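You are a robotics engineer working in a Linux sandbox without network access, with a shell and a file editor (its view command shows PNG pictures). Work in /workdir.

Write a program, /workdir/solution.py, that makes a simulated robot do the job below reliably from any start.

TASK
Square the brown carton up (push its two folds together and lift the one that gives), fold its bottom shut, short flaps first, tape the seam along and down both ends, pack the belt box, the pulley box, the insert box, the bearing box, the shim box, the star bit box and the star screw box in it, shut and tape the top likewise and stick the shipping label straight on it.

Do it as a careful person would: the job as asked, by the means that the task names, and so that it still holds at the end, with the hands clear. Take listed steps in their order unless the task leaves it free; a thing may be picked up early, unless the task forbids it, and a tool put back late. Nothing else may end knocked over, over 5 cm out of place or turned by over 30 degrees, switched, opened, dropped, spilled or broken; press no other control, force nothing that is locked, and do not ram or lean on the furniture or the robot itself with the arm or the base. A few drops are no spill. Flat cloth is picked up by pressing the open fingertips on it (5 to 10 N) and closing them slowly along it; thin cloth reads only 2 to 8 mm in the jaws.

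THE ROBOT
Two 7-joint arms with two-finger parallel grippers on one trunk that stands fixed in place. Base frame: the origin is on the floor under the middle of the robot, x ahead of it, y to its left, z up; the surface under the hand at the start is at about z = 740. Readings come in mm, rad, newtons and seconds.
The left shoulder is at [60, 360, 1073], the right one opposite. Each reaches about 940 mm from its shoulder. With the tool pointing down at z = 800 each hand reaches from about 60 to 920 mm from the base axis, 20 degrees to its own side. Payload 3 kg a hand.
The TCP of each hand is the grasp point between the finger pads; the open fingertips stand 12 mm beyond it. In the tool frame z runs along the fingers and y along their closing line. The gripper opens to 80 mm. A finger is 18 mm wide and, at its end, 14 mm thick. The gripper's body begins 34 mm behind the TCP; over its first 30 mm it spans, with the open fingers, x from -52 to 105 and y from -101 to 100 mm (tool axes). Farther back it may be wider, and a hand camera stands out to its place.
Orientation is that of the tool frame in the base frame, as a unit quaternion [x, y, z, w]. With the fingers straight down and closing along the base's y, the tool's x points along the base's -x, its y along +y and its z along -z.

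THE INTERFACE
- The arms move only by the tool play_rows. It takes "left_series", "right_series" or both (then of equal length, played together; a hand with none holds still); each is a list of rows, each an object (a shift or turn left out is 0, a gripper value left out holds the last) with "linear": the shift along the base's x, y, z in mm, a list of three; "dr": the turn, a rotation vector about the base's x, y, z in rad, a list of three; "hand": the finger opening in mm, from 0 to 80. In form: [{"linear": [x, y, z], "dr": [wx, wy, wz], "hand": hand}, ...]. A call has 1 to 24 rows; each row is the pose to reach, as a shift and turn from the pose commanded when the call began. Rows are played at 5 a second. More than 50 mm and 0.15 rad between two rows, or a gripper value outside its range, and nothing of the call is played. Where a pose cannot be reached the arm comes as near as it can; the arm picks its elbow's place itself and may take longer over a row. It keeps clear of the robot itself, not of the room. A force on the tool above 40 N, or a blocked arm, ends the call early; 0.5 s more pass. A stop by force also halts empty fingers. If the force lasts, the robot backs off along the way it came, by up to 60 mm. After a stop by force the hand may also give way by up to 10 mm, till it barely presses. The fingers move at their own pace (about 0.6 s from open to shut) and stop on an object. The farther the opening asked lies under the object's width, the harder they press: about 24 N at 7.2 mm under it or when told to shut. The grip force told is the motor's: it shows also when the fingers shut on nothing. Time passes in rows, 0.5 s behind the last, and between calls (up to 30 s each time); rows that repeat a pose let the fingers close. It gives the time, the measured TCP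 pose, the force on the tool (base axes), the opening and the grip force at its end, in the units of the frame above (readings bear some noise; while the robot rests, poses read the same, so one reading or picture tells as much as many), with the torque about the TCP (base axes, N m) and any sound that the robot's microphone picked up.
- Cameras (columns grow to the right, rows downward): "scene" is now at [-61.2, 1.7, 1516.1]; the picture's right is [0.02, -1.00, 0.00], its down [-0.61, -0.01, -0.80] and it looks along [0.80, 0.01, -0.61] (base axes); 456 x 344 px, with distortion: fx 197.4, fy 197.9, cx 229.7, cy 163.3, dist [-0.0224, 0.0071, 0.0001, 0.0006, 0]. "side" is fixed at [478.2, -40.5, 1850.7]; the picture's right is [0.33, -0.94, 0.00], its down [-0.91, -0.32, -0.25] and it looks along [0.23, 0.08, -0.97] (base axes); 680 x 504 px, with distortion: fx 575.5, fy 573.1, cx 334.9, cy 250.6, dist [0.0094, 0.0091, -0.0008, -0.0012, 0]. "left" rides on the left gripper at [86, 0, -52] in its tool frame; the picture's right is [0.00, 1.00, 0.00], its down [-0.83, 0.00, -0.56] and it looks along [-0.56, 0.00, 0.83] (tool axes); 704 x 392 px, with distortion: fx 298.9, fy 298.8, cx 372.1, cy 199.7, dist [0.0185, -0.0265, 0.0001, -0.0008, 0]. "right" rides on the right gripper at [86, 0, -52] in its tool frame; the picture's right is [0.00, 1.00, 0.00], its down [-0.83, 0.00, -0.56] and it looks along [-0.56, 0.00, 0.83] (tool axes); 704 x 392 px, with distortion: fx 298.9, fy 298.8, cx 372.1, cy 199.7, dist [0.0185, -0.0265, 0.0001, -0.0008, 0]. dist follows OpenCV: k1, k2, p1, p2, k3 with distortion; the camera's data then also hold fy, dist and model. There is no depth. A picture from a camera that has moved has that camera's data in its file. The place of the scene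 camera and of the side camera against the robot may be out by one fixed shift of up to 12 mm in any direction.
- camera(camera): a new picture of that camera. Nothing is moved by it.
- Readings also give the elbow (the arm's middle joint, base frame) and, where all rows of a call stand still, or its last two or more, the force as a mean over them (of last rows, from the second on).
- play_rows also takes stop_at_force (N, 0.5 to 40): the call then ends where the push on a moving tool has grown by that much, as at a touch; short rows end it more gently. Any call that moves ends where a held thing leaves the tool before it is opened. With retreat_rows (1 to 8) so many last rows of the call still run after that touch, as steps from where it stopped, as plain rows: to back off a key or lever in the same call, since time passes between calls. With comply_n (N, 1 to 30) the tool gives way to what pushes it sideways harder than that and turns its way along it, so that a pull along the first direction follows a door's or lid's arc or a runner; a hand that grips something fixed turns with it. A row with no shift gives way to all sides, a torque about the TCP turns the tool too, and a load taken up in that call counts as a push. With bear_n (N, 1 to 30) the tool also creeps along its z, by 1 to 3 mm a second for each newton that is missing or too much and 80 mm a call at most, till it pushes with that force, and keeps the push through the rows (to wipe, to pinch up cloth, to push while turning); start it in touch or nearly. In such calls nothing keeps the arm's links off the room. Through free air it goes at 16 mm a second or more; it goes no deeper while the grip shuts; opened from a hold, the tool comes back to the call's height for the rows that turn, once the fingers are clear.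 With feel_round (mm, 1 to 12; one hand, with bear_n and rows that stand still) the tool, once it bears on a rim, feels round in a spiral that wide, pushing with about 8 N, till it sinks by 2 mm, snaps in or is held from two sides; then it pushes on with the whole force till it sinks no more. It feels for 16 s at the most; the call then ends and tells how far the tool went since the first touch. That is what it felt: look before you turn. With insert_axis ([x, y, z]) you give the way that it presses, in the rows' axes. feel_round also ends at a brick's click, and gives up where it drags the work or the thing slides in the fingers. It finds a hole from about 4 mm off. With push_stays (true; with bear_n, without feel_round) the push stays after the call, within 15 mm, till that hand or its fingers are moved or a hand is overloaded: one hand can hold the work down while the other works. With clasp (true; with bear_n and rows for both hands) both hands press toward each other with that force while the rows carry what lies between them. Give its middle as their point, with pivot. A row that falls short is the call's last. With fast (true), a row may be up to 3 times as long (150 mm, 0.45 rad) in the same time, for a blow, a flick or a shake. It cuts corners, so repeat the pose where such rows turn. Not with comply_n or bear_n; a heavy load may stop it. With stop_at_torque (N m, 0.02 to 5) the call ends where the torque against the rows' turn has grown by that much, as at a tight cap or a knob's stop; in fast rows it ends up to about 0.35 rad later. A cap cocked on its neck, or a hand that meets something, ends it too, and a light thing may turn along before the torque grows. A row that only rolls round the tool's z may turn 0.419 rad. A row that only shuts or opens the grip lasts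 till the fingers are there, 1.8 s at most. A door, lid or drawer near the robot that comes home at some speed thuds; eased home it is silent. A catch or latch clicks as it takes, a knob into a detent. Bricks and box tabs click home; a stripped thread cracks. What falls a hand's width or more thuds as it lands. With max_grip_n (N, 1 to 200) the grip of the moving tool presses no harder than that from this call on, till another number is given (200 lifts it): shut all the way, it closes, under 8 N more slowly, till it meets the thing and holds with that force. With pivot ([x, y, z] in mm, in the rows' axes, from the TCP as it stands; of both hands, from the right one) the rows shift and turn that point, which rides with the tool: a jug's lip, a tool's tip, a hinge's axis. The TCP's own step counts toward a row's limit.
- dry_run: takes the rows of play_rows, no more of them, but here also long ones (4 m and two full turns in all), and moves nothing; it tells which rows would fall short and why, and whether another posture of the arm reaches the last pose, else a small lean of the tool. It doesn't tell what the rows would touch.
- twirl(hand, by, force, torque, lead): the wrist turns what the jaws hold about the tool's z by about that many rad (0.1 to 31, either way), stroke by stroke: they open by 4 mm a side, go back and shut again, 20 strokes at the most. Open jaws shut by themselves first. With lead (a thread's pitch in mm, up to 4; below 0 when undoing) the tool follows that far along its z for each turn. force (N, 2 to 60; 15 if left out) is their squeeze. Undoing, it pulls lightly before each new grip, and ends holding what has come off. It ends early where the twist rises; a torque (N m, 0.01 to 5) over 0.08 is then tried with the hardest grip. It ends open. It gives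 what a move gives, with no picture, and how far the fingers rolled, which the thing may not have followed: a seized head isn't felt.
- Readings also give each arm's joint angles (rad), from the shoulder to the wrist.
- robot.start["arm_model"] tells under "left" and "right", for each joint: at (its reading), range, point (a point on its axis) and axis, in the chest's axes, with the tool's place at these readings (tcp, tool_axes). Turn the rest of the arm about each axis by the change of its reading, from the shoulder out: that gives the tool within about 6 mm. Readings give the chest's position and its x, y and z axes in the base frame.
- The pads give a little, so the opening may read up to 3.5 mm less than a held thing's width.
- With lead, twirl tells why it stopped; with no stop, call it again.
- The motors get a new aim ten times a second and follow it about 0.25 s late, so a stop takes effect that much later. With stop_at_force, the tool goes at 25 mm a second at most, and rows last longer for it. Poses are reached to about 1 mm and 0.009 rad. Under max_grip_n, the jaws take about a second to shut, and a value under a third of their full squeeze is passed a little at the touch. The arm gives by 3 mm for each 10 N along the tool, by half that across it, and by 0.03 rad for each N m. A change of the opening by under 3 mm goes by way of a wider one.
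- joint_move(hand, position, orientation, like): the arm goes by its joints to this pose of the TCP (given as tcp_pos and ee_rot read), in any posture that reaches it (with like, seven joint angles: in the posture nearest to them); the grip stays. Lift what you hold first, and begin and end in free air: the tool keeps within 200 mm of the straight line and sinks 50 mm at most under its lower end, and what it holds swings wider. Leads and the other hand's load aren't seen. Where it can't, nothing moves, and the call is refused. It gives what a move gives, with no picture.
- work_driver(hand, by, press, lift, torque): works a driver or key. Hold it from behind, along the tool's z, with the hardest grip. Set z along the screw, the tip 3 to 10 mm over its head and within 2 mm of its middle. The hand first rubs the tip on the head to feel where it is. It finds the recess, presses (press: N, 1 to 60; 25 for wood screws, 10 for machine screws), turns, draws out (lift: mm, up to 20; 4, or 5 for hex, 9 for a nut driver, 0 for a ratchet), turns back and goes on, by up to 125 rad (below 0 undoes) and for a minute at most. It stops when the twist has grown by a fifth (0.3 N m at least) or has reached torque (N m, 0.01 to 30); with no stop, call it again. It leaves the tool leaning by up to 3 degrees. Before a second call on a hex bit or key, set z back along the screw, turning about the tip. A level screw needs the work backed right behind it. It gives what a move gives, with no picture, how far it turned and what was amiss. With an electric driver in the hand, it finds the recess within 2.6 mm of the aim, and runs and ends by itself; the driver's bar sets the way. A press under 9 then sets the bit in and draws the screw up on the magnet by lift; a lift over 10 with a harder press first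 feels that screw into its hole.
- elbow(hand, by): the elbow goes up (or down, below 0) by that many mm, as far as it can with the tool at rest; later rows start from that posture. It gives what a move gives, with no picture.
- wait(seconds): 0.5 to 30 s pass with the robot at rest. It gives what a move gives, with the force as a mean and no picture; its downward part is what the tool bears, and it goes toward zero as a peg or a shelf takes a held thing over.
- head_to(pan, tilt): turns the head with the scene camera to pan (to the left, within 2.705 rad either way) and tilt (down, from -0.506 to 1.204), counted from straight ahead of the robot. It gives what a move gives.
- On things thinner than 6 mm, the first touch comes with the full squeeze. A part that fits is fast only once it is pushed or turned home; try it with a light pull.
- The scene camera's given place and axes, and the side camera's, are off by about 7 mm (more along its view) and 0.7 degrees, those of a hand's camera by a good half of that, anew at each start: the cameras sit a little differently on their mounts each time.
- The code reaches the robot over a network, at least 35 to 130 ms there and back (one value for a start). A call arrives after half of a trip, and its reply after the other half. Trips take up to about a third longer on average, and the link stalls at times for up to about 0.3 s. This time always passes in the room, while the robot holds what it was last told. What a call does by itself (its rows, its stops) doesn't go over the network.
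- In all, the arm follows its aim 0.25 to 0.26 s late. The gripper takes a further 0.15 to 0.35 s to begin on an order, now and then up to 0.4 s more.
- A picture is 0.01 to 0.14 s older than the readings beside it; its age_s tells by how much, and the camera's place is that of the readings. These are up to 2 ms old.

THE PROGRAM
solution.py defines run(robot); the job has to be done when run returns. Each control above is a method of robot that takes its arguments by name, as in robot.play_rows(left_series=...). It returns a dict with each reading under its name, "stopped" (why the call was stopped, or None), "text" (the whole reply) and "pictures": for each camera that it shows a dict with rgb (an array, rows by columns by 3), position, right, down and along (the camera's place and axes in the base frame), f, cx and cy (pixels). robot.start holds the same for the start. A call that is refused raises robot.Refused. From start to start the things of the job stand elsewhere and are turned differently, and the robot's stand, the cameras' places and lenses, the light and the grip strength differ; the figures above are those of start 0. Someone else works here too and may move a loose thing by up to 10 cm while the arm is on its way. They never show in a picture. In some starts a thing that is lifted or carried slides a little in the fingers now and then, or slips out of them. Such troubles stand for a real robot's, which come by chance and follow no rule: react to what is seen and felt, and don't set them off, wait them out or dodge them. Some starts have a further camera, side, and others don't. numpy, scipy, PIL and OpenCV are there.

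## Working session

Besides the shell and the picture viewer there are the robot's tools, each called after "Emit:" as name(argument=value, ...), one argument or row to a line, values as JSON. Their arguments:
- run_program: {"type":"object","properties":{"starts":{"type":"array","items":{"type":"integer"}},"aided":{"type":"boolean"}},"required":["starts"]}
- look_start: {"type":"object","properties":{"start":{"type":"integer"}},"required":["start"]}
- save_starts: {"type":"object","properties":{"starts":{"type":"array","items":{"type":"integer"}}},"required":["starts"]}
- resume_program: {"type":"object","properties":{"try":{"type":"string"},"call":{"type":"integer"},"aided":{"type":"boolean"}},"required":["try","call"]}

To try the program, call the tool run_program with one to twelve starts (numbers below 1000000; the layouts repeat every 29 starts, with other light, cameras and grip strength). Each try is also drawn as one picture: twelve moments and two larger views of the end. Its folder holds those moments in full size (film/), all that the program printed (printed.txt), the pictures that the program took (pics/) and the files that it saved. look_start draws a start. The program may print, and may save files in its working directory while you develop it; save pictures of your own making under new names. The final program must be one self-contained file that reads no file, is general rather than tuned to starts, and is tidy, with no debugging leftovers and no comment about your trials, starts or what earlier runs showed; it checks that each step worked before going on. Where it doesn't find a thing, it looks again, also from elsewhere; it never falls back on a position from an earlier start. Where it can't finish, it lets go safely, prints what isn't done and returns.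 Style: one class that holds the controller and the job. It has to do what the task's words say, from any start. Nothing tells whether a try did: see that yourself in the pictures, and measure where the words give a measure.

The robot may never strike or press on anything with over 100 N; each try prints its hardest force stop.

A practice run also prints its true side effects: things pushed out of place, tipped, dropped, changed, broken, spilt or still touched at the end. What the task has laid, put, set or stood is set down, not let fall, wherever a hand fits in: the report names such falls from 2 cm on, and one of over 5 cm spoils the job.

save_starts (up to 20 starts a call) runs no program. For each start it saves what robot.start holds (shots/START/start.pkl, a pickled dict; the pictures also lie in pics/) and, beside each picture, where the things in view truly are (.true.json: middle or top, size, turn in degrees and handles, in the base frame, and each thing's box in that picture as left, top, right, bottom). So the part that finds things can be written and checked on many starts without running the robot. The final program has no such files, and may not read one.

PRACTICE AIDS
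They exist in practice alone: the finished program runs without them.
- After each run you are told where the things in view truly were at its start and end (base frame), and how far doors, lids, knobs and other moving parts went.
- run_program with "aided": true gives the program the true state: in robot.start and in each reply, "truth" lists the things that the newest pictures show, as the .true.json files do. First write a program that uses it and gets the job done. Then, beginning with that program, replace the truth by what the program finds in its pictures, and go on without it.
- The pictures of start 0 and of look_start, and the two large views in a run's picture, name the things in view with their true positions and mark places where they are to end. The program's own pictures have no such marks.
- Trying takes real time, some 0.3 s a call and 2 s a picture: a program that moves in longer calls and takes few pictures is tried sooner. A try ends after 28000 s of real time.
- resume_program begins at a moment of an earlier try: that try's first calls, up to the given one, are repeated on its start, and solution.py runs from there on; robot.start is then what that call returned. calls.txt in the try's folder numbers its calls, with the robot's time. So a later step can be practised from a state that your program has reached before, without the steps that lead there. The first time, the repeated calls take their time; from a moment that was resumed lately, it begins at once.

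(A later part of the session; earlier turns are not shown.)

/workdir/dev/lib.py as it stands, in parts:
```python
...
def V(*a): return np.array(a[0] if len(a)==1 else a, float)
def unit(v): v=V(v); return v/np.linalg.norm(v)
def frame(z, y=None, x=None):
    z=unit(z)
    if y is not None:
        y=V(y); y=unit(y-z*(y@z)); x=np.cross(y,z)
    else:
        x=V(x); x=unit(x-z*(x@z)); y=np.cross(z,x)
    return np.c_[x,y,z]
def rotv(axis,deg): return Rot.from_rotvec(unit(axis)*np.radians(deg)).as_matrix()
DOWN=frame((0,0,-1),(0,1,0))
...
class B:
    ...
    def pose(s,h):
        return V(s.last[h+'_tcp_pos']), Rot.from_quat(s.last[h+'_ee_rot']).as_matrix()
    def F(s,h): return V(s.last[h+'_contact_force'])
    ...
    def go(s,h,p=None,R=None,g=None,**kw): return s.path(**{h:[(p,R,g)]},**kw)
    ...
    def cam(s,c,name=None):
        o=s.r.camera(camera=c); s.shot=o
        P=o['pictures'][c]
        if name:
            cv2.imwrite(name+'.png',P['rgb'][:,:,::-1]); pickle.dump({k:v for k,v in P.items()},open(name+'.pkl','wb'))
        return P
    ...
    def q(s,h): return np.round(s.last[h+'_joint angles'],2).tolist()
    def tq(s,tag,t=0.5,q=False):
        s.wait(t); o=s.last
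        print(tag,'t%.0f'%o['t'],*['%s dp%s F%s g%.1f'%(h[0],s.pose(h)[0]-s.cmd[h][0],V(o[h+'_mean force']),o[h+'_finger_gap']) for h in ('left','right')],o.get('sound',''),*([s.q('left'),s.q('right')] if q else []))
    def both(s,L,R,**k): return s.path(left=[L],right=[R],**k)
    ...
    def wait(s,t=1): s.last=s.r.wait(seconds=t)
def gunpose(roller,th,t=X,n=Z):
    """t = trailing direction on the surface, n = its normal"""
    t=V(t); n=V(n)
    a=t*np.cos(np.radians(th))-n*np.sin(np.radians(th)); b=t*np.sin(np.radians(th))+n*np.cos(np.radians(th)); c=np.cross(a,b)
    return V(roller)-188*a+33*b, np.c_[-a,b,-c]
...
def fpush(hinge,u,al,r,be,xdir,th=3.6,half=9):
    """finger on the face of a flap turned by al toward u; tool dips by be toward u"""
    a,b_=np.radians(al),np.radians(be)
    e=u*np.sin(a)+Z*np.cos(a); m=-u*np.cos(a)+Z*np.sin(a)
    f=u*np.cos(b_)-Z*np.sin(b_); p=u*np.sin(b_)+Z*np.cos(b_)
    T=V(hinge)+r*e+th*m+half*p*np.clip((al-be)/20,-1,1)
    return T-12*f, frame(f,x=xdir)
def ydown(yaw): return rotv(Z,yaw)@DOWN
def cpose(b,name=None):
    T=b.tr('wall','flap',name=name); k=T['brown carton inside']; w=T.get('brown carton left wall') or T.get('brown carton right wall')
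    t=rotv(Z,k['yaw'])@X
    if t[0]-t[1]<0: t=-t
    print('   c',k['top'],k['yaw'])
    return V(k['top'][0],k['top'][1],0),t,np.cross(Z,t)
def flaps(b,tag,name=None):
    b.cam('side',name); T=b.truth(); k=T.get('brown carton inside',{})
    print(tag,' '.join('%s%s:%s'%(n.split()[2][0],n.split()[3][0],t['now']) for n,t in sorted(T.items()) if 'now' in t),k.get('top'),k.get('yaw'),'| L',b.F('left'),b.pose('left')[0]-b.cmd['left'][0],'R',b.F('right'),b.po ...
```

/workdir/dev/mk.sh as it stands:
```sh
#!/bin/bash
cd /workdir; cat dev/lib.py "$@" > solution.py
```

Emit:
resume_program(
  try="023_start5",
  call=64,
  aided=true,
)

```text
start 5: the program ran to its end; ended at 159 s after 49 calls; force stops 0; side effects: none; picture: runs/026_start5/film.png
truly, at the start (base frame, mm): brown carton middle [725.0, 130.0, 742.0], turned -90.0 degrees; belt box middle [710.0, 320.0, 754.0], turned -92.0 degrees; brown carton inside top [680.0, 130.0, 823.0], turned -90.0 degrees; pulley box middle [800.0, 310.0, 755.0], turned -86.0 degrees; insert box middle [625.0, 315.0, 751.0], turned -87.0 degrees; bearing box middle [640.0, 415.0, 754.0], turned -95.0 degrees; shim box middle [885.0, 340.0, 750.0], turned -88.0 degrees; star bit box middle [805.0, 415.0, 750.0], turned -94.0 degrees; star screw box middle [725.0, 420.0, 751.0], turned -84.0 degrees; shipping label middle [845.0, -380.0, 815.0], turned -90.0 degrees; brown carton back bottom flap middle [634.0, -30.0, 751.0], turned to 0.0 degrees (shut 90.0, open 0.0); brown carton back wall middle [725.0, -30.0, 751.0], turned to 178.0 degrees (shut 90.0, open 0.0); brown carton front bottom flap middle [634.0, 130.0, 742.0], turned to 0.0 degrees (shut 90.0, open 0.0); brown carton left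 bottom flap middle [638.0, 160.0, 748.0], turned to 0.0 degrees (shut 90.0, open 0.0); brown carton left wall middle [725.0, 160.0, 748.0], turned to 2.0 degrees (shut 90.0, open 0.0); red tape gun middle [744.0, -241.0, 769.0], turned 2.0 degrees
truly, at the end (base frame, mm): brown carton middle [581.0, -32.0, 871.0], turned -50.0 degrees; belt box middle [710.0, 320.0, 754.0], turned -92.0 degrees; brown carton inside top [643.0, 21.0, 916.0], turned -50.0 degrees; pulley box middle [800.0, 310.0, 755.0], turned -86.0 degrees; insert box middle [625.0, 315.0, 751.0], turned -87.0 degrees; bearing box middle [640.0, 415.0, 754.0], turned -95.0 degrees; shim box middle [885.0, 340.0, 750.0], turned -88.0 degrees; star bit box middle [805.0, 415.0, 750.0], turned -94.0 degrees; star screw box middle [725.0, 420.0, 751.0], turned -84.0 degrees; shipping label middle [845.0, -380.0, 815.0], turned -90.0 degrees; brown carton right bottom flap middle [702.0, -48.0, 952.0], turned to 33.1 degrees (shut 90.0, open 0.0); brown carton front bottom flap middle [571.0, -40.0, 961.0], turned to -18.1 degrees (shut 90.0, open 0.0); brown carton right wall middle [717.0, -65.0, 871.0], turned to 88.8 degrees (shut 90.0, open 0.0); brown carton left bottom flap middle [586.0, 88.0, 953.0], turned to 32.4 degrees (shut 90.0, open 0.0); brown carton back bottom flap middle [717.0, 80.0, 961.0], turned to -18.4 degrees (shut 90.0, open 0.0); brown carton left wall middle [572.0, 105.0, 871.0], turned to 88.8 degrees (shut 90.0, open 0.0)
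truly, parts that move: brown carton back bottom flap turns from 90 (shut) to 0 (open) degrees: 0 at the start, -43.9 to 0 on the way, -18.4 at the end; brown carton back wall turns from 90 (shut) to 0 (open) degrees: 178 at the start, 88.9 to 178 on the way, 89.8 at the end; brown carton front bottom flap turns from 90 (shut) to 0 (open) degrees: 0 at the start, -43.1 to 0 on the way, -18.1 at the end; brown carton left bottom flap turns from 90 (shut) to 0 (open) degrees: 0 at the start, -5.3 to 68.2 on the way, 32.4 at the end; brown carton left wall turns from 90 (shut) to 0 (open) degrees: 2 at the start, 2 to 135 on the way, 88.8 at the end; brown carton right bottom flap turns from 90 (shut) to 0 (open) degrees: 0.1 at the start, -5.6 to 69.6 on the way, 33.1 at the end; brown carton right wall turns from 90 (shut) to 0 (open) degrees: 135 at the start, 88.8 to 135 on the way, 88.8 at the end
 -50.0 | L [-0.2  0.5  0. ] [ 0.6 -0.6  1.8] R [0.4 0.9 0.8] [-0.2 -0.6  1. ] 
fl15 bb:-12.5 bw:89.4 fb:-13.6 lb:-0.7 rb:-1.3 rw:90.6 [643.0, 19.0, 916.0] -50.0 | L [-3.8 -3.3  1.1] [-1.5 -2.2  2.3] R [3.2 2.7 0.4] [0.3 1.1 1.2] 
fl30 bb:-27.6 bw:89.8 fb:-26.2 lb:-0.7 rb:-1.3 rw:90.2 [642.0, 19.0, 916.0] -50.0 | L [-3.2 -5.1  2.6] [-1.5 -2.1  3.3] R [3.3 4.  2.3] [1.4 2.5 3.2] 
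fl45 bb:-43.9 bw:89.8 fb:-43.1 lb:-0.7 rb:-1.3 rw:90.2 [643.0, 20.0, 916.0] -50.0 | L [-1.4 -3.6  3.9] [ 0.3 -0.4  3.1] R [4.5 2.1 4.1] [0.3 1.6 2.9] 
rel bb:-18.4 bw:89.8 fb:-18.1 lb:-0.7 rb:-1.3 rw:90.2 [642.0, 19.0, 916.0] -50.0 | L [ 0.2 -0.2  0. ] [ 0.5 -1.5  1.4] R [-0.4 -0.5 -0.3] [-1.8  1.6  0.3] 
   T: C back bottom flap [714, 81, 961] -18.4; C front bottom flap [570, -42, 961] -18.1; C left bottom flap [570, 106, 959] -0.7; C left wall [570, 105, 871] 90.2; C right bottom flap [715, -67, 959] -1.3; C right wall [714, -66, 871] 90.2
   c [642.0, 19.0, 916.0] -50.0
pre t147 l dp[-1.6  0.4  2.3] F[0.1 0.1 0. ] g0.2 r dp[-1.7  2.8 -0.4] F[ 0.2  0.2 -0.2] g0.0  [-1.18, 0.62, 1.57, 2.39, -0.84, 0.56, 0.1] [0.44, 0.76, -0.22, 1.17, 0.49, 1.41, -2.13]
sh0 bb:-18.4 fb:-18.1 lb:1.2 lw:90.1 rb:1.1 rw:90.1 [642.0, 20.0, 916.0] -50.0 | L [-0.3  0.3  0.3] [-0.3 -0.9  1.8] R [ 0.8 -0.6  0.3] [-1.7  1.4  0.7] 
sh15 bb:-18.4 fb:-18.1 lb:14.0 lw:89.7 rb:14.1 rw:89.7 [642.0, 20.0, 916.0] -50.0 | L [-2.3  3.1  0.2] [-1.   0.9  1. ] R [ 2.6 -3.3  1.4] [-0.5 -0.4  1.6] 
sh30 bb:-18.4 fb:-18.1 lb:28.0 lw:90.0 rb:28.3 rw:90.0 [644.0, 20.0, 916.0] -50.0 | L [-2.9  4.1  0.1] [0.7 2.3 1.4] R [ 1.7 -4.   0.9] [ 1.  -1.   1.3] 
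sh45 bb:-18.4 fb:-18.1 lb:42.2 lw:89.9 rb:43.9 rw:89.9 [643.0, 19.0, 916.0] -50.0 | L [-3.3  2.8  0.1] [0.1 2.  1.7] R [ 2.4 -3.1  1.5] [ 0.5 -0.9  1.1] 
sh60 bb:-18.4 fb:-18.1 lb:58.0 lw:89.3 rb:59.2 rw:89.3 [643.0, 20.0, 916.0] -50.0 | L [-2.3  3.5  1.5] [-0.4  1.4  1.8] R [ 3.1 -3.2  1.6] [0.4 0.4 2.1] 
sh72 bb:-18.4 fb:-18.1 lb:68.1 lw:89.1 rb:69.5 rw:89.1 [643.0, 20.0, 916.0] -50.0 | L [-1.5  2.3  2.6] [-1.1  0.7  2.8] R [ 3.  -3.2  2.7] [ 1.6 -0.   2. ] 
rel bb:-18.4 fb:-18.1 lb:32.4 lw:88.8 rb:33.1 rw:88.8 [643.0, 21.0, 916.0] -50.0 | L [ 0.3  0.4 -0.9] [ 1.6  3.2 -0.1] R [-0.4 -0.3 -0.4] [0.4 1.7 1. ] 
   T: C back bottom flap [717, 80, 961] -18.4; C front bottom flap [571, -40, 961] -18.1; C left bottom flap [586, 88, 953] 32.4; C left wall [572, 105, 871] 88.8; C right bottom flap [702, -48, 952] 33.1; C right wall [717, -65, 871] 88.8
   c [643.0, 21.0, 916.0] -50.0
```

```bash
cd /workdir; tail -2 runs/026_start5/calls.txt; cat > dev/e13.py <<'EOF'
def run(robot):
    b=B(robot); c,t,s=cpose(b); top=921.5
    for sg,hold in ((1,0),(-1,15)):
        def P(al,r=56):
            p,R=fpush(c+sg*110*t+(top-3.5)*Z+29*s,-sg*t,al,r,90,-s,half=13); return p,R
        p,R=P(25,62); b.go('right',V(p[0],p[1],1060),R); b.go('right',p+Z*15,R); b.tq('pre',q=True)
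        for al,r in ((35,60),(50,58),(70,56),(90,56),(105,56),(120,56),(135,56),(145,54)):
            b.go('right',*P(al,r),step=8); flaps(b,'al%d'%al)
        if hold: b.wait(hold); flaps(b,'held')
        for al in (120,100,80,60): b.go('right',*P(al),step=8)
        b.go('right',b.cmd['right'][0]+Z*100); flaps(b,'rel')
    b.go('right',(600,-250,1090)); b.wait(10); flaps(b,'end','s0')
EOF
dev/mk.sh dev/e13.py
```

```text
112 159.3 s play_rows
113 159.3 s camera
```

Emit:
resume_program(
  try="026_start5",
  call=112,
  aided=true,
)

```text
start 5: the program ran to its end; ended at 226 s after 56 calls; force stops 0; side effects: none; picture: runs/027_start5/film.png
truly, at the start (base frame, mm): brown carton middle [725.0, 130.0, 742.0], turned -90.0 degrees; belt box middle [710.0, 320.0, 754.0], turned -92.0 degrees; brown carton inside top [680.0, 130.0, 823.0], turned -90.0 degrees; pulley box middle [800.0, 310.0, 755.0], turned -86.0 degrees; insert box middle [625.0, 315.0, 751.0], turned -87.0 degrees; bearing box middle [640.0, 415.0, 754.0], turned -95.0 degrees; shim box middle [885.0, 340.0, 750.0], turned -88.0 degrees; star bit box middle [805.0, 415.0, 750.0], turned -94.0 degrees; star screw box middle [725.0, 420.0, 751.0], turned -84.0 degrees; shipping label middle [845.0, -380.0, 815.0], turned -90.0 degrees; brown carton back bottom flap middle [634.0, -30.0, 751.0], turned to 0.0 degrees (shut 90.0, open 0.0); brown carton back wall middle [725.0, -30.0, 751.0], turned to 178.0 degrees (shut 90.0, open 0.0); brown carton front bottom flap middle [634.0, 130.0, 742.0], turned to 0.0 degrees (shut 90.0, open 0.0); brown carton left bottom flap middle [638.0, 160.0, 748.0], turned to 0.0 degrees (shut 90.0, open 0.0); brown carton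 left wall middle [725.0, 160.0, 748.0], turned to 2.0 degrees (shut 90.0, open 0.0); red tape gun middle [744.0, -241.0, 769.0], turned 2.0 degrees
truly, at the end (base frame, mm): brown carton middle [589.0, -36.0, 871.0], turned -49.0 degrees; belt box middle [710.0, 320.0, 754.0], turned -92.0 degrees; brown carton inside top [650.0, 18.0, 916.0], turned -49.0 degrees; pulley box middle [800.0, 310.0, 755.0], turned -86.0 degrees; insert box middle [625.0, 315.0, 751.0], turned -87.0 degrees; bearing box middle [640.0, 415.0, 754.0], turned -95.0 degrees; shim box middle [885.0, 340.0, 750.0], turned -88.0 degrees; star bit box middle [805.0, 415.0, 750.0], turned -94.0 degrees; star screw box middle [725.0, 420.0, 751.0], turned -84.0 degrees; shipping label middle [845.0, -380.0, 815.0], turned -90.0 degrees; brown carton front bottom flap middle [579.0, -44.0, 961.0], turned to -18.1 degrees (shut 90.0, open 0.0); brown carton right bottom flap middle [703.0, -40.0, 936.0], turned to 63.4 degrees (shut 90.0, open 0.0); brown carton left bottom flap middle [605.0, 69.0, 917.0], turned to 91.8 degrees (shut 90.0, open 0.0); brown carton left wall middle [579.0, 100.0, 871.0], turned to 87.9 degrees (shut 90.0, open 0.0); brown carton back bottom flap middle [725.0, 76.0, 961.0], turned to -18.3 degrees (shut 90.0, open 0.0); brown carton right wall middle [726.0, -69.0, 871.0], turned to 87.9 degrees (shut 90.0, open 0.0)
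truly, parts that move: brown carton back bottom flap turns from 90 (shut) to 0 (open) degrees: 0 at the start, -43.9 to 0 on the way, -18.3 at the end; brown carton back wall turns from 90 (shut) to 0 (open) degrees: 178 at the start, 88.9 to 178 on the way, 92.1 at the end; brown carton front bottom flap turns from 90 (shut) to 0 (open) degrees: 0 at the start, -43.1 to 0 on the way, -18.1 at the end; brown carton left bottom flap turns from 90 (shut) to 0 (open) degrees: 0 at the start, -2.1 to 150.7 on the way, 91.8 at the end; brown carton left wall turns from 90 (shut) to 0 (open) degrees: 2 at the start, 2 to 91.3 on the way, 87.9 at the end; brown carton right bottom flap turns from 90 (shut) to 0 (open) degrees: -2.9 at the start, -3.8 to 152.4 on the way, 63.4 at the end; brown carton right wall turns from 90 (shut) to 0 (open) degrees: 91.1 at the start, 87.5 to 91.3 on the way, 87.9 at the end; brown carton right top flap turns from 90 (shut) to 0 (open) degrees: 0.3 at the start, 0.3 to 0.3 on the way, 0.3 at the end
20 bb:-18.4 bt:1.1 bw:92.4 rb:127.6 rt:0.3 rw:87.6 [628.0, 39.0, 916.0] -50.0 | L [-0.2  0.8  1.2] [ 0.2 -0.1 -0.1] R [-0.1 -1.2  5.9] [2.6 0.6 2.6] 
al135 bb:-18.4 bt:1.3 bw:92.4 rb:146.9 rt:0.3 rw:87.6 [628.0, 39.0, 916.0] -50.0 | L [0.1 0.4 0.1] [ 0.1 -0.1 -0.1] R [-0.9  1.2  5. ] [2.5 2.4 1.9] 
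al145 bb:-18.4 bt:1.1 bw:91.6 rb:152.4 rt:0.3 rw:88.4 [634.0, 32.0, 921.0] -50.0 | L [-0.7  0.5  0.8] [ 0.2  0.  -0.1] R [-2.   1.2  3.6] [1.6 2.4 1.2] 
rel bb:-18.4 bw:92.0 fb:-18.1 lb:32.3 rb:81.1 rw:88.0 [641.0, 24.0, 916.0] -50.0 | L [ 0.3  0.2 -0.4] [ 0.5  0.  -0.3] R [ 0.7  0.4 -1. ] [ 0.9  0.4 -0.4] 
pre t182 l dp[ 0.3 -0.1 -0.2] F[ 0.2  0.1 -0.3] g0.2 r dp[ 0.5  0.7 -0.6] F[ 0.  -0.2 -0. ] g0.0  [-1.71, 0.9, 1.93, 2.35, -0.76, 0.96, -0.24] [1.03, 0.65, -0.43, 1.36, 0.27, 1.19, -0.12]
al35 bb:-18.4 bw:92.1 fb:-18.1 lb:35.0 lw:87.9 rb:81.1 [641.0, 24.0, 916.0] -50.0 | L [1.4 0.  0. ] [ 0.3 -0.1 -0.2] R [-0.9  0.1  0.4] [-0.9  0.5 -0.4] 
al50 bb:-18.4 bw:91.8 fb:-18.1 lb:49.3 lw:88.2 rb:81.0 [642.0, 23.0, 916.0] -50.0 | L [-0.8 -0.3  0.6] [ 0.2  0.  -0.2] R [-0.3  0.3  1.9] [ 0.7  0.3 -0.1] 
al70 bb:-18.4 bw:91.9 fb:-18.1 lb:66.6 lw:88.1 rb:81.0 [642.0, 24.0, 916.0] -50.0 | L [-0.5 -0.1  0.1] [ 0.2 -0.1 -0.1] R [-0.2 -0.8  5.2] [0.8 0.4 2.4] 
al90 bb:-18.4 bw:92.4 fb:-18.1 lb:87.4 lw:87.6 rb:80.9 [649.0, 17.0, 916.0] -51.0 | L [-0.2 -0.3 -0.7] [ 0.2 -0.1 -0.1] R [0.3 0.5 2.3] [-0.3  1.3  1.1] 
al105 bb:-18.4 bw:92.5 fb:-18.1 lb:105.3 lw:87.5 rb:80.8 [654.0, 11.0, 916.0] -51.0 | L [-0.6 -0.6  0.5] [ 0.1  0.  -0.1] R [-1.6  2.6  6.7] [-0.5  2.3  4. ] 
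al120 bb:-18.4 bw:92.6 lb:127.7 lt:-0.1 lw:87.4 rb:80.8 [654.0, 11.0, 916.0] -51.0 | L [ 0.3  0.1 -0.3] [ 0.2 -0.1 -0.1] R [-0.7 -0.1  6.4] [-1.2  1.6  4.2] 
al135 bb:-18.4 bt:1.3 bw:92.6 lb:146.8 lt:-0.1 lw:87.4 [652.0, 13.0, 917.0] -51.0 | L [ 0.  -0.9  0.2] [ 0.2 -0.1 -0.1] R [ 1.1 -0.9  4.6] [0.1 1.1 2.1] 
al145 bb:-18.4 bt:1.5 bw:92.7 lb:150.5 lt:-0.1 lw:87.3 [645.0, 21.0, 922.0] -51.0 | L [0.6 0.4 0.1] [ 0.2 -0.1 -0.1] R [-1.  -1.4  3.4] [0.9 1.  1.9] 
held bb:-18.4 bt:1.5 bw:92.7 lb:150.7 lt:-0.1 lw:87.3 [645.0, 21.0, 922.0] -51.0 | L [ 0.2 -0.9 -0.7] [ 0.3 -0.1 -0.2] R [-0.8 -1.2  3.2] [1.  1.2 1.4] 
rel bb:-18.3 bw:92.1 fb:-18.1 lb:91.8 lw:87.9 rb:63.4 [650.0, 18.0, 916.0] -49.0 | L [0.5 0.4 0.3] [ 0.4 -0.1 -0.3] R [ 0.6 -0.3  0.3] [ 1.9  2.4 -0. ] 
end bb:-18.3 fb:-18.1 lb:91.8 lw:87.9 rb:63.4 rw:87.9 [650.0, 18.0, 916.0] -49.0 | L [-0.4  0.3  0.5] [ 0.3 -0.1 -0.2] R [ 0.5 -1.1  0.2] [-1.   2.3 -0.3]
```

```bash
cd /workdir; cat > dev/e14.py <<'EOF'
def run(robot):
    b=B(robot); c,t,s=cpose(b); top=921.5
    b.both((c-150*t+1060*Z+V(0,60,0),rotv(Z,-50)@DOWN),(c+150*t+1060*Z+V(-40,-60,0),ydown(130)))
    def short(al,r=58,be=66): return fpush(c-110*t+(top-3.5)*Z,t,al,r,be,-t),fpush(c+110*t+(top-3.5)*Z,-t,al,r,be,t)
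    L,R=short(15)
    b.both((L[0]+Z*60,L[1]),(R[0]+Z*60,R[1])); b.both(L,R)
    for al in (30,45,60,75,90,100): b.both(*short(al),step=8); flaps(b,'sh%d'%al) if al>70 else 0
    b.wait(10)
    for al in (80,60,40): b.both(*short(al))
    L,R=short(30); b.both((L[0]+Z*70,L[1]),(R[0]+Z*70,R[1])); flaps(b,'rel')
    c,t,s=cpose(b)
    p=c-50*s
    b.both((c+1080*Z+V(0,280,0),ydown(-140)),(p+1050*Z,ydown(40),80))
    b.go('right',p+(top+75)*Z)
    for z in (55,40,25,12,8): b.go('right',p+(top+z)*Z,step=8); flaps(b,'z%d'%z)
    def lng(sg,al,r=42,be=58): return fpush(c+sg*80*s+top*Z,-sg*s,al,r,be,sg*s)
    L=lng(1,-35,55); b.go('left',L[0]+Z*70,L[1]); b.go('left',*L); b.tq('pre',q=True)
    for al,r in ((-20,52),(0,50),(20,48),(40,46),(60,44),(75,42),(88,42)): b.go('left',*lng(1,al,r),step=8); flaps(b,'lg%d'%al)
    b.cam('scene','sc0')
    b.go('left',*lng(1,75,42))
    b.go('right',p+(top+120)*Z); flaps(b,'up')
    R=lng(-1,-35,55); b.go('right',R[0]+Z*70,R[1],0); b.go('right',*R)
    for al,r in ((-20,52),(0,50),(20,48),(40,46),(60,44),(75,42)): b.go('right',*lng(-1,al,r),step=8); flaps(b,'rg%d'%al)
    b.both(lng(1,95,40),lng(-1,95,40),step=8); flaps(b,'both'); b.wait(10)
    for al in (70,45,25): b.both(lng(1,al),lng(-1,al))
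    b.both(*[(b.cmd[h][0]+V(0,sg*60,100),None) for h,sg in (('left',1),('right',-1))]); flaps(b,'rel','s1')
EOF
dev/mk.sh dev/e14.py
```

```text
(no output)
```

Emit:
resume_program(
  try="026_start5",
  call=112,
  aided=true,
)

```text
start 5: the program crashed; ended at 196 s after 33 calls; force stops 0; side effects: pk carton left bottom is still touched; pk carton right bottom is still touched; picture: runs/028_start5/film.png
truly, at the start (base frame, mm): brown carton middle [725.0, 130.0, 742.0], turned -90.0 degrees; belt box middle [710.0, 320.0, 754.0], turned -92.0 degrees; brown carton inside top [680.0, 130.0, 823.0], turned -90.0 degrees; pulley box middle [800.0, 310.0, 755.0], turned -86.0 degrees; insert box middle [625.0, 315.0, 751.0], turned -87.0 degrees; bearing box middle [640.0, 415.0, 754.0], turned -95.0 degrees; shim box middle [885.0, 340.0, 750.0], turned -88.0 degrees; star bit box middle [805.0, 415.0, 750.0], turned -94.0 degrees; star screw box middle [725.0, 420.0, 751.0], turned -84.0 degrees; shipping label middle [845.0, -380.0, 815.0], turned -90.0 degrees; brown carton back bottom flap middle [634.0, -30.0, 751.0], turned to 0.0 degrees (shut 90.0, open 0.0); brown carton back wall middle [725.0, -30.0, 751.0], turned to 178.0 degrees (shut 90.0, open 0.0); brown carton front bottom flap middle [634.0, 130.0, 742.0], turned to 0.0 degrees (shut 90.0, open 0.0); brown carton left bottom flap middle [638.0, 160.0, 748.0], turned to 0.0 degrees (shut 90.0, open 0.0); brown carton left wall middle [725.0, 160.0, 748.0], turned to 2.0 degrees (shut 90.0, open 0.0); red tape gun middle [744.0, -241.0, 769.0], turned 2.0 degrees
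truly, at the end (base frame, mm): brown carton middle [588.0, -43.0, 871.0], turned -49.0 degrees; belt box middle [710.0, 320.0, 754.0], turned -92.0 degrees; pulley box middle [800.0, 310.0, 755.0], turned -86.0 degrees; insert box middle [625.0, 315.0, 751.0], turned -87.0 degrees; bearing box middle [640.0, 415.0, 754.0], turned -95.0 degrees; shim box middle [885.0, 340.0, 750.0], turned -88.0 degrees; star bit box middle [805.0, 415.0, 750.0], turned -94.0 degrees; star screw box middle [725.0, 420.0, 751.0], turned -84.0 degrees; shipping label middle [845.0, -380.0, 815.0], turned -90.0 degrees; brown carton front bottom flap middle [578.0, -52.0, 961.0], turned to -18.6 degrees (shut 90.0, open 0.0); brown carton left bottom flap middle [603.0, 63.0, 918.0], turned to 90.9 degrees (shut 90.0, open 0.0); brown carton back bottom flap middle [723.0, 72.0, 961.0], turned to -18.9 degrees (shut 90.0, open 0.0); brown carton right bottom flap middle [698.0, -43.0, 918.0], turned to 90.7 degrees (shut 90.0, open 0.0); brown carton left wall middle [577.0, 94.0, 871.0], turned to 89.0 degrees (shut 90.0, open 0.0); brown carton back wall middle [713.0, 63.0, 872.0], turned to 91.0 degrees (shut 90.0, open 0.0); brown carton right wall middle [724.0, -74.0, 871.0], turned to 89.0 degrees (shut 90.0, open 0.0)
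truly, parts that move: brown carton back bottom flap turns from 90 (shut) to 0 (open) degrees: 0 at the start, -27.9 to 0 on the way, -18.9 at the end; brown carton back wall turns from 90 (shut) to 0 (open) degrees: 178 at the start, 91 to 178 on the way, 91 at the end; brown carton front bottom flap turns from 90 (shut) to 0 (open) degrees: 0 at the start, -19.8 to 0 on the way, -18.6 at the end; brown carton left bottom flap turns from 90 (shut) to 0 (open) degrees: 0 at the start, 0 to 94.7 on the way, 90.9 at the end; brown carton left wall turns from 90 (shut) to 0 (open) degrees: 2 at the start, 2 to 89.1 on the way, 89 at the end; brown carton right bottom flap turns from 90 (shut) to 0 (open) degrees: 33.1 at the start, 33.1 to 95.1 on the way, 90.7 at the end; brown carton right wall turns from 90 (shut) to 0 (open) degrees: 88.8 at the start, 88.8 to 89.1 on the way, 89 at the end
   T: C back bottom flap [717, 80, 961] -18.4; C front bottom flap [571, -40, 961] -18.1; C left bottom flap [586, 88, 953] 32.4; C left wall [572, 105, 871] 88.8; C right bottom flap [702, -48, 952] 33.1; C right wall [717, -65, 871] 88.8
   c [643.0, 21.0, 916.0] -50.0
sh75 bb:-20.1 fb:-18.1 lb:71.1 lw:88.9 rb:72.7 rw:88.9 [643.0, 20.0, 916.0] -49.0 | L [-3.6  3.8  2.2] [0.9 2.3 2.7] R [ 1.8 -2.8  2.7] [2.7 0.1 2.3] 
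sh90 bb:-23.8 fb:-19.8 lb:85.1 lw:88.9 rb:86.1 rw:88.9 [643.0, 20.0, 916.0] -49.0 | L [-3.7  2.8  4.8] [1.3 1.8 3.8] R [ 1.6 -2.5  3.1] [1.7 0.9 2.8] 
sh100 bb:-27.9 bw:91.1 lb:94.6 lw:88.9 rb:94.8 rw:88.9 [643.0, 20.0, 916.0] -49.0 | L [-1.1 -0.5  5.7] [1.6 0.8 3.9] R [ 1.  -1.1  6.6] [1.2 1.6 3.4] 
rel bb:-18.9 fb:-18.6 lb:55.8 lw:88.9 rb:56.1 rw:88.9 [644.0, 20.0, 916.0] -50.0 | L [ 1.3  0.8 -0.2] [2.2 2.  2.3] R [0.2 0.5 0.1] [0.5 0.3 1.2] 
   T: C back bottom flap [718, 79, 961] -18.9; C front bottom flap [572, -41, 961] -18.6; C left bottom flap [594, 78, 941] 55.8; C left wall [573, 105, 871] 88.9; C right bottom flap [696, -40, 941] 56.1; C right wall [717, -66, 871] 88.9
   c [644.0, 20.0, 916.0] -50.0
z55 bb:-18.9 fb:-18.6 lb:56.2 lw:88.9 rb:56.2 rw:88.9 [644.0, 20.0, 916.0] -50.0 | L [-0.3 -0.7 -0.5] [ 0.8  2.  -0.2] R [-0.5 -0.9  0.9] [1.3 1.8 0.5] 
z40 bb:-18.9 fb:-18.6 lb:65.3 lw:88.9 rb:67.3 rw:88.9 [645.0, 17.0, 916.0] -49.0 | L [-0.6  0.5  0.2] [ 0.7  2.  -0.2] R [-0.8  1.2  1.4] [-0.2  2.5  1.3] 
z25 bb:-18.9 bw:91.1 fb:-18.6 lb:76.1 lw:88.9 rb:78.8 [647.0, 13.0, 916.0] -49.0 | L [ 0.1 -0.3  0.2] [ 0.6  2.  -0.1] R [-0.9  0.6  3.7] [-0.6  2.1  1.1] 
z12 bb:-18.9 bw:91.0 fb:-18.6 lb:87.6 lw:89.0 rb:88.1 [649.0, 12.0, 916.0] -49.0 | L [ 0.1  0.  -0.9] [ 0.6  2.1 -0.1] R [-0.9  2.   4. ] [-0.2  1.8  1.2] 
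z8 bb:-18.9 bw:91.0 fb:-18.6 lb:90.3 lw:89.0 rb:90.3 [650.0, 11.0, 916.0] -49.0 | L [0.7 0.3 0.1] [ 0.7  2.  -0.1] R [-1.1  1.   5.1] [1.  1.4 2.5] 
  TXT ['left hand out of reach, approached as far as the arm can: row 6 (row 6: the arm is stretched; short by 8.0 mm and 0.017 rad)']
[-0.02, 1.25, 1.18, 0.4, -0.59, 1.95, -1.94] [0.99, 0.5, -0.47, 1.8, 0.28, 0.9, -0.31]
reach
```

```bash
cd /workdir; tail -4 runs/028_start5/calls.txt; cat > dev/e15.py <<'EOF'
def run(robot):
    b=B(robot); top=921.5; c=V(650,10.5,0); t=rotv(Z,-49)@X; s=np.cross(Z,t)
    p=b.cmd['right'][0]*V(1,1,0); b.go('right',b.cmd['right'][0]-Z*2)
    def lng(sg,al,r=42,be=58): return fpush(c+sg*80*s+top*Z,-sg*s,al,r,be,sg*s)
    L=lng(1,-35,62,82); b.go('left',L[0]+Z*60,L[1]); b.go('left',*L); b.tq('pre',q=True)
    A=((-20,60,80),(0,58,75),(20,54,70),(40,50,64),(60,46,60),(75,43,58),(88,42,58))
    for a in A: b.go('left',*lng(1,*a),step=8); flaps(b,'lg%d'%a[0])
    b.cam('scene','sc0')
    b.go('left',*lng(1,75,42))
    b.go('right',p+(top+120)*Z); flaps(b,'up')
    R=lng(-1,-35,62,80); b.go('right',R[0]+Z*70,R[1],0); b.go('right',*R)
    for a in A[:-1]: b.go('right',*lng(-1,*a),step=8); flaps(b,'rg%d'%a[0])
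    b.both(lng(1,95,40),lng(-1,95,40),step=8); flaps(b,'both'); b.wait(10)
    for al in (70,45,25): b.both(lng(1,al,42,65),lng(-1,al,42,65))
    b.both(*[(b.cmd[h][0]+V(-20,sg*60,100),None) for h,sg in (('left',1),('right',-1))]); flaps(b,'rel','s1')
EOF
dev/mk.sh dev/e15.py
```

```text
142 193.3 s camera
143 194.1 s play_rows
144 194.2 s camera
145 196.3 s play_rows
```

Emit:
resume_program(
  try="028_start5",
  call=143,
  aided=true,
)

```text
start 5: the program ran to its end; ended at 234 s after 44 calls; force stops 0; side effects: none; picture: runs/029_start5/film.png
truly, at the start (base frame, mm): brown carton middle [725.0, 130.0, 742.0], turned -90.0 degrees; belt box middle [710.0, 320.0, 754.0], turned -92.0 degrees; brown carton inside top [680.0, 130.0, 823.0], turned -90.0 degrees; pulley box middle [800.0, 310.0, 755.0], turned -86.0 degrees; insert box middle [625.0, 315.0, 751.0], turned -87.0 degrees; bearing box middle [640.0, 415.0, 754.0], turned -95.0 degrees; shim box middle [885.0, 340.0, 750.0], turned -88.0 degrees; star bit box middle [805.0, 415.0, 750.0], turned -94.0 degrees; star screw box middle [725.0, 420.0, 751.0], turned -84.0 degrees; shipping label middle [845.0, -380.0, 815.0], turned -90.0 degrees; brown carton back bottom flap middle [634.0, -30.0, 751.0], turned to 0.0 degrees (shut 90.0, open 0.0); brown carton back wall middle [725.0, -30.0, 751.0], turned to 178.0 degrees (shut 90.0, open 0.0); brown carton front bottom flap middle [634.0, 130.0, 742.0], turned to 0.0 degrees (shut 90.0, open 0.0); brown carton left bottom flap middle [638.0, 160.0, 748.0], turned to 0.0 degrees (shut 90.0, open 0.0); brown carton left wall middle [725.0, 160.0, 748.0], turned to 2.0 degrees (shut 90.0, open 0.0); red tape gun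 middle [744.0, -241.0, 769.0], turned 2.0 degrees
truly, at the end (base frame, mm): brown carton middle [585.0, -45.0, 871.0], turned -49.0 degrees; belt box middle [710.0, 320.0, 754.0], turned -92.0 degrees; brown carton inside top [647.0, 8.0, 916.0], turned -49.0 degrees; pulley box middle [800.0, 310.0, 755.0], turned -86.0 degrees; insert box middle [625.0, 315.0, 751.0], turned -87.0 degrees; bearing box middle [640.0, 415.0, 754.0], turned -95.0 degrees; shim box middle [885.0, 340.0, 750.0], turned -88.0 degrees; star bit box middle [805.0, 415.0, 750.0], turned -94.0 degrees; star screw box middle [725.0, 420.0, 751.0], turned -84.0 degrees; shipping label middle [845.0, -380.0, 815.0], turned -90.0 degrees; brown carton front bottom flap middle [609.0, -24.0, 947.0], turned to 51.7 degrees (shut 90.0, open 0.0); brown carton back bottom flap middle [687.0, 40.0, 949.0], turned to 49.5 degrees (shut 90.0, open 0.0); brown carton left bottom flap middle [601.0, 61.0, 920.0], turned to 87.7 degrees (shut 90.0, open 0.0); brown carton right bottom flap middle [694.0, -46.0, 920.0], turned to 87.6 degrees (shut 90.0, open 0.0); brown carton back wall middle [710.0, 60.0, 871.0], turned to 90.7 degrees (shut 90.0, open 0.0); brown carton left wall middle [575.0, 92.0, 871.0], turned to 89.3 degrees (shut 90.0, open 0.0)
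truly, parts that move: brown carton back bottom flap turns from 90 (shut) to 0 (open) degrees: 0 at the start, -27.9 to 86.5 on the way, 49.5 at the end; brown carton back wall turns from 90 (shut) to 0 (open) degrees: 178 at the start, 90.7 to 178 on the way, 90.7 at the end; brown carton front bottom flap turns from 90 (shut) to 0 (open) degrees: 0 at the start, -19.8 to 90 on the way, 51.7 at the end; brown carton left bottom flap turns from 90 (shut) to 0 (open) degrees: 0 at the start, 0 to 94.7 on the way, 87.7 at the end; brown carton left wall turns from 90 (shut) to 0 (open) degrees: 2 at the start, 2 to 89.3 on the way, 89.3 at the end; brown carton right bottom flap turns from 90 (shut) to 0 (open) degrees: 33.1 at the start, 33.1 to 95.1 on the way, 87.6 at the end; brown carton right wall turns from 90 (shut) to 0 (open) degrees: 88.8 at the start, 88.8 to 89.3 on the way, 89.3 at the end
0. ] F[-0.6 -1.   4.8] g79.3  [-0.31, 1.15, 1.26, 1.13, -0.92, 1.51, -1.7] [0.99, 0.51, -0.47, 1.8, 0.29, 0.9, -0.31]
lg-20 bb:-15.4 bw:91.0 fb:-18.6 lb:92.7 lw:89.0 rb:92.0 [650.0, 12.0, 916.0] -49.0 | L [-0.1  0.3 -0.3] [-0.1 -1.4  2.1] R [-0.3 -1.7  4.7] [0.3 0.5 0. ] 
lg0 bb:-0.5 bw:91.0 fb:-18.6 lb:93.0 lw:89.0 rb:92.2 [650.0, 11.0, 916.0] -49.0 | L [2.1 1.8 0.4] [1.  0.3 3.2] R [-2.5 -2.9  4.7] [-0.2  0.1 -0.2] 
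lg20 bb:18.1 bw:91.0 fb:-18.6 lb:93.3 lw:89.0 rb:92.3 [650.0, 11.0, 916.0] -49.0 | L [2.4 3.2 1.5] [ 1.3 -0.4  3.8] R [-2.2 -1.7  3.8] [-0.3  0.  -0.6] 
lg40 bb:35.0 bw:91.0 fb:-18.6 lb:93.3 lw:89.0 rb:92.4 [650.0, 11.0, 916.0] -49.0 | L [2.6 0.2 7.8] [1.1 0.  6.6] R [-1.9 -2.2  5.4] [-0.4 -0.1 -0.6] 
lg60 bb:53.3 bw:91.2 fb:-18.6 lb:94.0 lw:88.8 rb:92.8 [647.0, 9.0, 916.0] -49.0 | L [3.3 2.  3.1] [ 2.2 -0.4  5. ] R [-3.8 -4.3  5.6] [-0.9 -0.7 -1.2] 
lg75 bb:60.9 bw:91.0 fb:-18.6 lb:94.0 lw:89.0 rb:92.7 [645.0, 6.0, 916.0] -49.0 | L [3.2 4.9 7.9] [3.5 0.2 6.6] R [-2.7 -2.5  4.6] [-0.8 -0.6 -1.2] 
lg88 bb:77.3 bw:91.0 fb:-18.6 lb:93.7 lw:89.0 rb:92.5 [646.0, 6.0, 916.0] -49.0 | L [2.5 1.7 6.9] [ 2.5 -0.7  5.7] R [-1.9 -1.5  4.9] [-0.4 -0.2 -1. ] 
up bb:64.0 bw:90.7 fb:-18.6 lb:87.8 lw:89.3 rb:88.4 rw:89.3 None None | L [2.1 1.9 4.7] [ 0.6 -0.5  5.2] R [ 0.3 -0.3 -0.6] [-1.2  0.9 -4.3] 
rg-20 bb:63.9 bw:90.7 fb:-12.8 lb:87.8 lw:89.3 rb:88.4 [645.0, 6.0, 916.0] -49.0 | L [0.7 0.  5.7] [ 0.9 -0.7  5.3] R [-0.4 -0.5  1.5] [-1.  -0.2 -2.3] 
rg0 bb:64.0 bw:90.7 fb:4.4 lb:87.8 lw:89.3 rb:88.4 [645.0, 6.0, 916.0] -49.0 | L [2.5 1.4 4.5] [1.6 0.  5. ] R [-2.6 -2.8  0.4] [-1.3 -1.2 -1.6] 
rg20 bb:64.3 bw:90.7 fb:24.0 lb:87.8 lw:89.3 rb:88.4 [646.0, 7.0, 916.0] -49.0 | L [3.7 3.  3.7] [1.8 0.3 4.8] R [-4.7 -2.6  4. ] [-0.9 -1.8 -0.3] 
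rg40 bb:64.5 bw:90.7 fb:43.0 lb:87.9 lw:89.3 rb:88.5 [646.0, 7.0, 916.0] -49.0 | L [3.1 1.6 4.1] [1.9 0.3 4.7] R [-2.3 -2.2  5.6] [-0.  -1.2  1.2] 
rg60 bb:66.6 bw:90.7 fb:60.3 lb:88.2 lw:89.3 rb:88.5 rw:89.3 None None | L [5.1 3.8 4.2] [2.5 1.1 4.6] R [-5.8 -5.   3.5] [-0.8 -1.9 -0.2] 
rg75 bb:68.3 bw:90.7 fb:72.0 lb:88.8 rb:88.6 rw:89.3 [651.0, 11.0, 916.0] -49.0 | L [3.7 3.4 3.6] [2.2 1.  4.6] R [-5.1 -5.6  4.4] [-1.1 -2.2  0.8] 
both bb:86.3 bw:90.8 fb:90.0 lb:89.7 lw:89.2 rb:89.7 rw:89.2 None None | L [0.9 5.1 4.7] [ 1.  -0.6  5.1] R [-3.3 -3.7  6. ] [ 0.4 -0.6  2.1] 
rel bb:49.5 bw:90.7 fb:51.7 lb:87.7 lw:89.3 rb:87.6 [647.0, 8.0, 916.0] -49.0 | L [ 0.7  1.2 -0.3] [ 3.  -0.4  1.6] R [-0.3  0.1  0.5] [-1.5  1.5 -2.8]
```

```bash
cd /workdir; tail -2 runs/029_start5/calls.txt; cat > dev/e16.py <<'EOF'
def run(robot):
    b=B(robot); top=925; c=V(647,8,0); t=rotv(Z,-49.3)@X; s=np.cross(Z,t)
    def gq(tag): b.wait(0.6); o=b.last; F=V(o['right_mean force'])+4.1*Z; FL=V(o['left_mean force']); print(tag,'dp',b.pose('right')[0]-b.cmd['right'][0],'F(t,s,z)',V(F@t,F@s,F[2]),'Ts %.2f'%(V(o['right_torque'])@s),'FL',V(FL@t,FL@s,FL[2]),o.get('sound',''))
    G=ydown(2)
    b.go('right',(695,-260.5,1000),G,70); b.go('right',(695,-260.5,768),G); b.hold('right',0); b.go('right',(695,-260.5,1000),G)
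    f=unit(t*np.sin(np.radians(30))-Z*np.cos(np.radians(30))); RL=frame(f,x=-t)
    tip=lambda z:c-20*t+(top+z+4.5)*Z-12*f
    b.go('left',tip(100),RL,80); b.go('left',tip(45)); 
    b.go('left',tip(-2),step=8); flaps(b,'held'); b.go('left',tip(-5)); flaps(b,'held'); print(b.q('left'))
    b.go('right',(690,-280,1050),ydown(-90))
    def gp(u,z,th): return gunpose(c+u*t+(top+z)*Z,th,t)
    b.go('right',*gp(170,30,90)); b.go('right',*gp(145,-45,115)); gq('pre'); print(b.q('right')); b.cam('side','s0'); b.cam('left','l0')
    for u in (130,126,123,120,117): b.go('right',*gp(u,-45,115),step=4); gq('u%d'%u)
    for z in (-35,-25,-10,0): b.go('right',*gp(119,z,115),step=4); gq('z%d'%z)
    for u,z in ((119,6),(114,10),(105,10),(90,10),(70,10)): b.go('right',*gp(u,z,105),step=4); gq('u%d z%d'%(u,z))
    flaps(b,'top','s1'); b.cam('left','l1'); b.cam('scene','c1')
EOF
dev/mk.sh dev/e16.py
```

```text
186 234.1 s play_rows
187 234.1 s camera
```

Emit:
resume_program(
  try="029_start5",
  call=186,
  aided=true,
)

```text
start 5: the program ran to its end; ended at 291 s after 47 calls; force stops 0; side effects: pk carton back bottom is still touched; pk carton front bottom is still touched; pk gun is still touched; picture: runs/030_start5/film.png
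truly, at the start (base frame, mm): brown carton middle [725.0, 130.0, 742.0], turned -90.0 degrees; belt box middle [710.0, 320.0, 754.0], turned -92.0 degrees; brown carton inside top [680.0, 130.0, 823.0], turned -90.0 degrees; pulley box middle [800.0, 310.0, 755.0], turned -86.0 degrees; insert box middle [625.0, 315.0, 751.0], turned -87.0 degrees; bearing box middle [640.0, 415.0, 754.0], turned -95.0 degrees; shim box middle [885.0, 340.0, 750.0], turned -88.0 degrees; star bit box middle [805.0, 415.0, 750.0], turned -94.0 degrees; star screw box middle [725.0, 420.0, 751.0], turned -84.0 degrees; shipping label middle [845.0, -380.0, 815.0], turned -90.0 degrees; brown carton back bottom flap middle [634.0, -30.0, 751.0], turned to 0.0 degrees (shut 90.0, open 0.0); brown carton back wall middle [725.0, -30.0, 751.0], turned to 178.0 degrees (shut 90.0, open 0.0); brown carton front bottom flap middle [634.0, 130.0, 742.0], turned to 0.0 degrees (shut 90.0, open 0.0); brown carton left bottom flap middle [638.0, 160.0, 748.0], turned to 0.0 degrees (shut 90.0, open 0.0); brown carton left wall middle [725.0, 160.0, 748.0], turned to 2.0 degrees (shut 90.0, open 0.0); red tape gun middle [744.0, -241.0, 769.0], turned 2.0 degrees
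truly, at the end (base frame, mm): brown carton middle [584.0, -46.0, 871.0], turned -49.0 degrees; belt box middle [710.0, 320.0, 754.0], turned -92.0 degrees; brown carton inside top [646.0, 8.0, 916.0], turned -49.0 degrees; pulley box middle [800.0, 310.0, 755.0], turned -86.0 degrees; insert box middle [625.0, 315.0, 751.0], turned -87.0 degrees; bearing box middle [640.0, 415.0, 754.0], turned -95.0 degrees; shim box middle [885.0, 340.0, 750.0], turned -88.0 degrees; star bit box middle [805.0, 415.0, 750.0], turned -94.0 degrees; star screw box middle [725.0, 420.0, 751.0], turned -84.0 degrees; shipping label middle [845.0, -380.0, 815.0], turned -90.0 degrees; brown carton left bottom flap middle [599.0, 61.0, 918.0], turned to 89.6 degrees (shut 90.0, open 0.0); brown carton front bottom flap middle [615.0, -19.0, 924.0], turned to 87.4 degrees (shut 90.0, open 0.0); brown carton back bottom flap middle [677.0, 34.0, 924.0], turned to 87.4 degrees (shut 90.0, open 0.0); red tape gun middle [758.0, -126.0, 1069.0], turned 119.0 degrees; brown carton right bottom flap middle [692.0, -46.0, 918.0], turned to 89.6 degrees (shut 90.0, open 0.0); brown carton left wall middle [573.0, 92.0, 871.0], turned to 89.7 degrees (shut 90.0, open 0.0)
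truly, parts that move: brown carton back bottom flap turns from 90 (shut) to 0 (open) degrees: 0 at the start, -18.9 to 87.4 on the way, 87.4 at the end; brown carton back wall turns from 90 (shut) to 0 (open) degrees: 178 at the start, 90.7 to 178 on the way, 90.7 at the end; brown carton front bottom flap turns from 90 (shut) to 0 (open) degrees: 0 at the start, -18.6 to 90 on the way, 87.4 at the end; brown carton left bottom flap turns from 90 (shut) to 0 (open) degrees: 0 at the start, 0 to 94 on the way, 89.6 at the end; brown carton left wall turns from 90 (shut) to 0 (open) degrees: 2 at the start, 2 to 89.7 on the way, 89.7 at the end; brown carton right bottom flap turns from 90 (shut) to 0 (open) degrees: 90.3 at the start, 87.6 to 92.8 on the way, 89.6 at the end; brown carton right wall turns from 90 (shut) to 0 (open) degrees: 89 at the start, 89 to 89.3 on the way, 89.3 at the end; brown carton right top flap turns from 90 (shut) to 0 (open) degrees: 0.3 at the start, 0.3 to 0.3 on the way, 0.3 at the end
held bb:83.9 fb:83.9 lb:89.4 lw:89.5 rb:89.4 [646.0, 7.0, 916.0] -49.0 | L [-0.4 -1.3 10.7] [-2.5 -0.9  5.3] R [-0.1 -0.8 -3.7] [-4.1 -0.7 -1.2] 
held bb:86.3 fb:86.4 lb:89.5 lw:89.5 rb:89.5 [646.0, 7.0, 916.0] -49.0 | L [-0.9  0.4 11.8] [-2.2 -1.1  6.2] R [ 0.3 -0.1 -3.4] [-4.2 -0.5 -1.2] 
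[-0.52, 0.7, 1.02, 2.06, -1.01, 0.33, 0.28]
pre dp [ 3.6 -2.3  3.1] F(t,s,z) [-0.2  0.1  0.1] Ts -0.06 FL [-1.2 -0.1 10.2] 
[0.58, 0.59, -0.54, 1.79, 2.48, 1.04, 1.15]
u130 dp [ 1.7 -1.1  1.7] F(t,s,z) [0.2 0.1 0.1] Ts -0.08 FL [-1.2  0.2 10.1] 
u126 dp [ 2.1 -2.1  1.5] F(t,s,z) [ 0.1  0.2 -0.1] Ts -0.06 FL [-1.1 -0.2  9.9] 
u123 dp [ 2.2 -2.8  2.5] F(t,s,z) [ 2.7 -0.2  0.2] Ts -0.46 FL [-1.5 -0.1 10.1] 
  TXT ['heard: rip']
u120 dp [ 3.4 -3.5  1.9] F(t,s,z) [ 4.3 -0.3  0.6] Ts -0.71 FL [-1.7 -0.  10.3] 
u117 dp [ 3.7 -4.5  1.7] F(t,s,z) [6.6 0.5 0.4] Ts -1.08 FL [-2.2 -0.1 10.5] 
z-35 dp [ 1.6 -3.9  1.4] F(t,s,z) [ 5.5 -0.1 -0.3] Ts -0.99 FL [-2.3 -0.4 10.8] 
  TXT ['heard: rip']
z-25 dp [ 1.4 -4.6  1.9] F(t,s,z) [ 5.4 -0.1  0.1] Ts -0.91 FL [-2.4 -0.2 10.1] 
  TXT ['heard: rip']
z-10 dp [ 1.9 -4.1  1.7] F(t,s,z) [ 5.   0.3 -0.6] Ts -0.94 FL [-2.7  0.1 10.4] 
z0 dp [ 1.5 -3.8  1.6] F(t,s,z) [ 5.4 -0.1 -0.2] Ts -1.03 FL [-2.7  0.2 10.2] 
  TXT ['heard: rip']
u119 z6 dp [ 1.1 -1.1  2.8] F(t,s,z) [2.5 0.1 3.3] Ts -0.23 FL [-2.1  0.4  9.7] 
u114 z10 dp [ 1.4 -2.8  1. ] F(t,s,z) [4.  0.1 0.4] Ts -0.68 FL [-2.6 -0.1 10.3] 
u105 z10 dp [ 2.5 -5.5  3.3] F(t,s,z) [ 8.3 -0.   3.2] Ts -1.24 FL [-3.2 -0.3 10.6] 
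u90 z10 dp [ 3.8 -6.1  8.1] F(t,s,z) [11.7  0.2 10.9] Ts -1.47 FL [-3.9  0.1 10.1] 
u70 z10 dp [ 3.1 -6.7 11.8] F(t,s,z) [12.7  0.6 17.4] Ts -1.66 FL [-3.6 -1.2  9.7] 
top bb:87.4 fb:87.4 lb:89.6 lw:89.7 rb:89.6 [646.0, 8.0, 916.0] -49.0 | L [-2.4  2.7  9.4] [-2.8 -0.2  5.6] R [ 9.8 -9.4 12.9] [ 3.1 -6.7 11.8]
```

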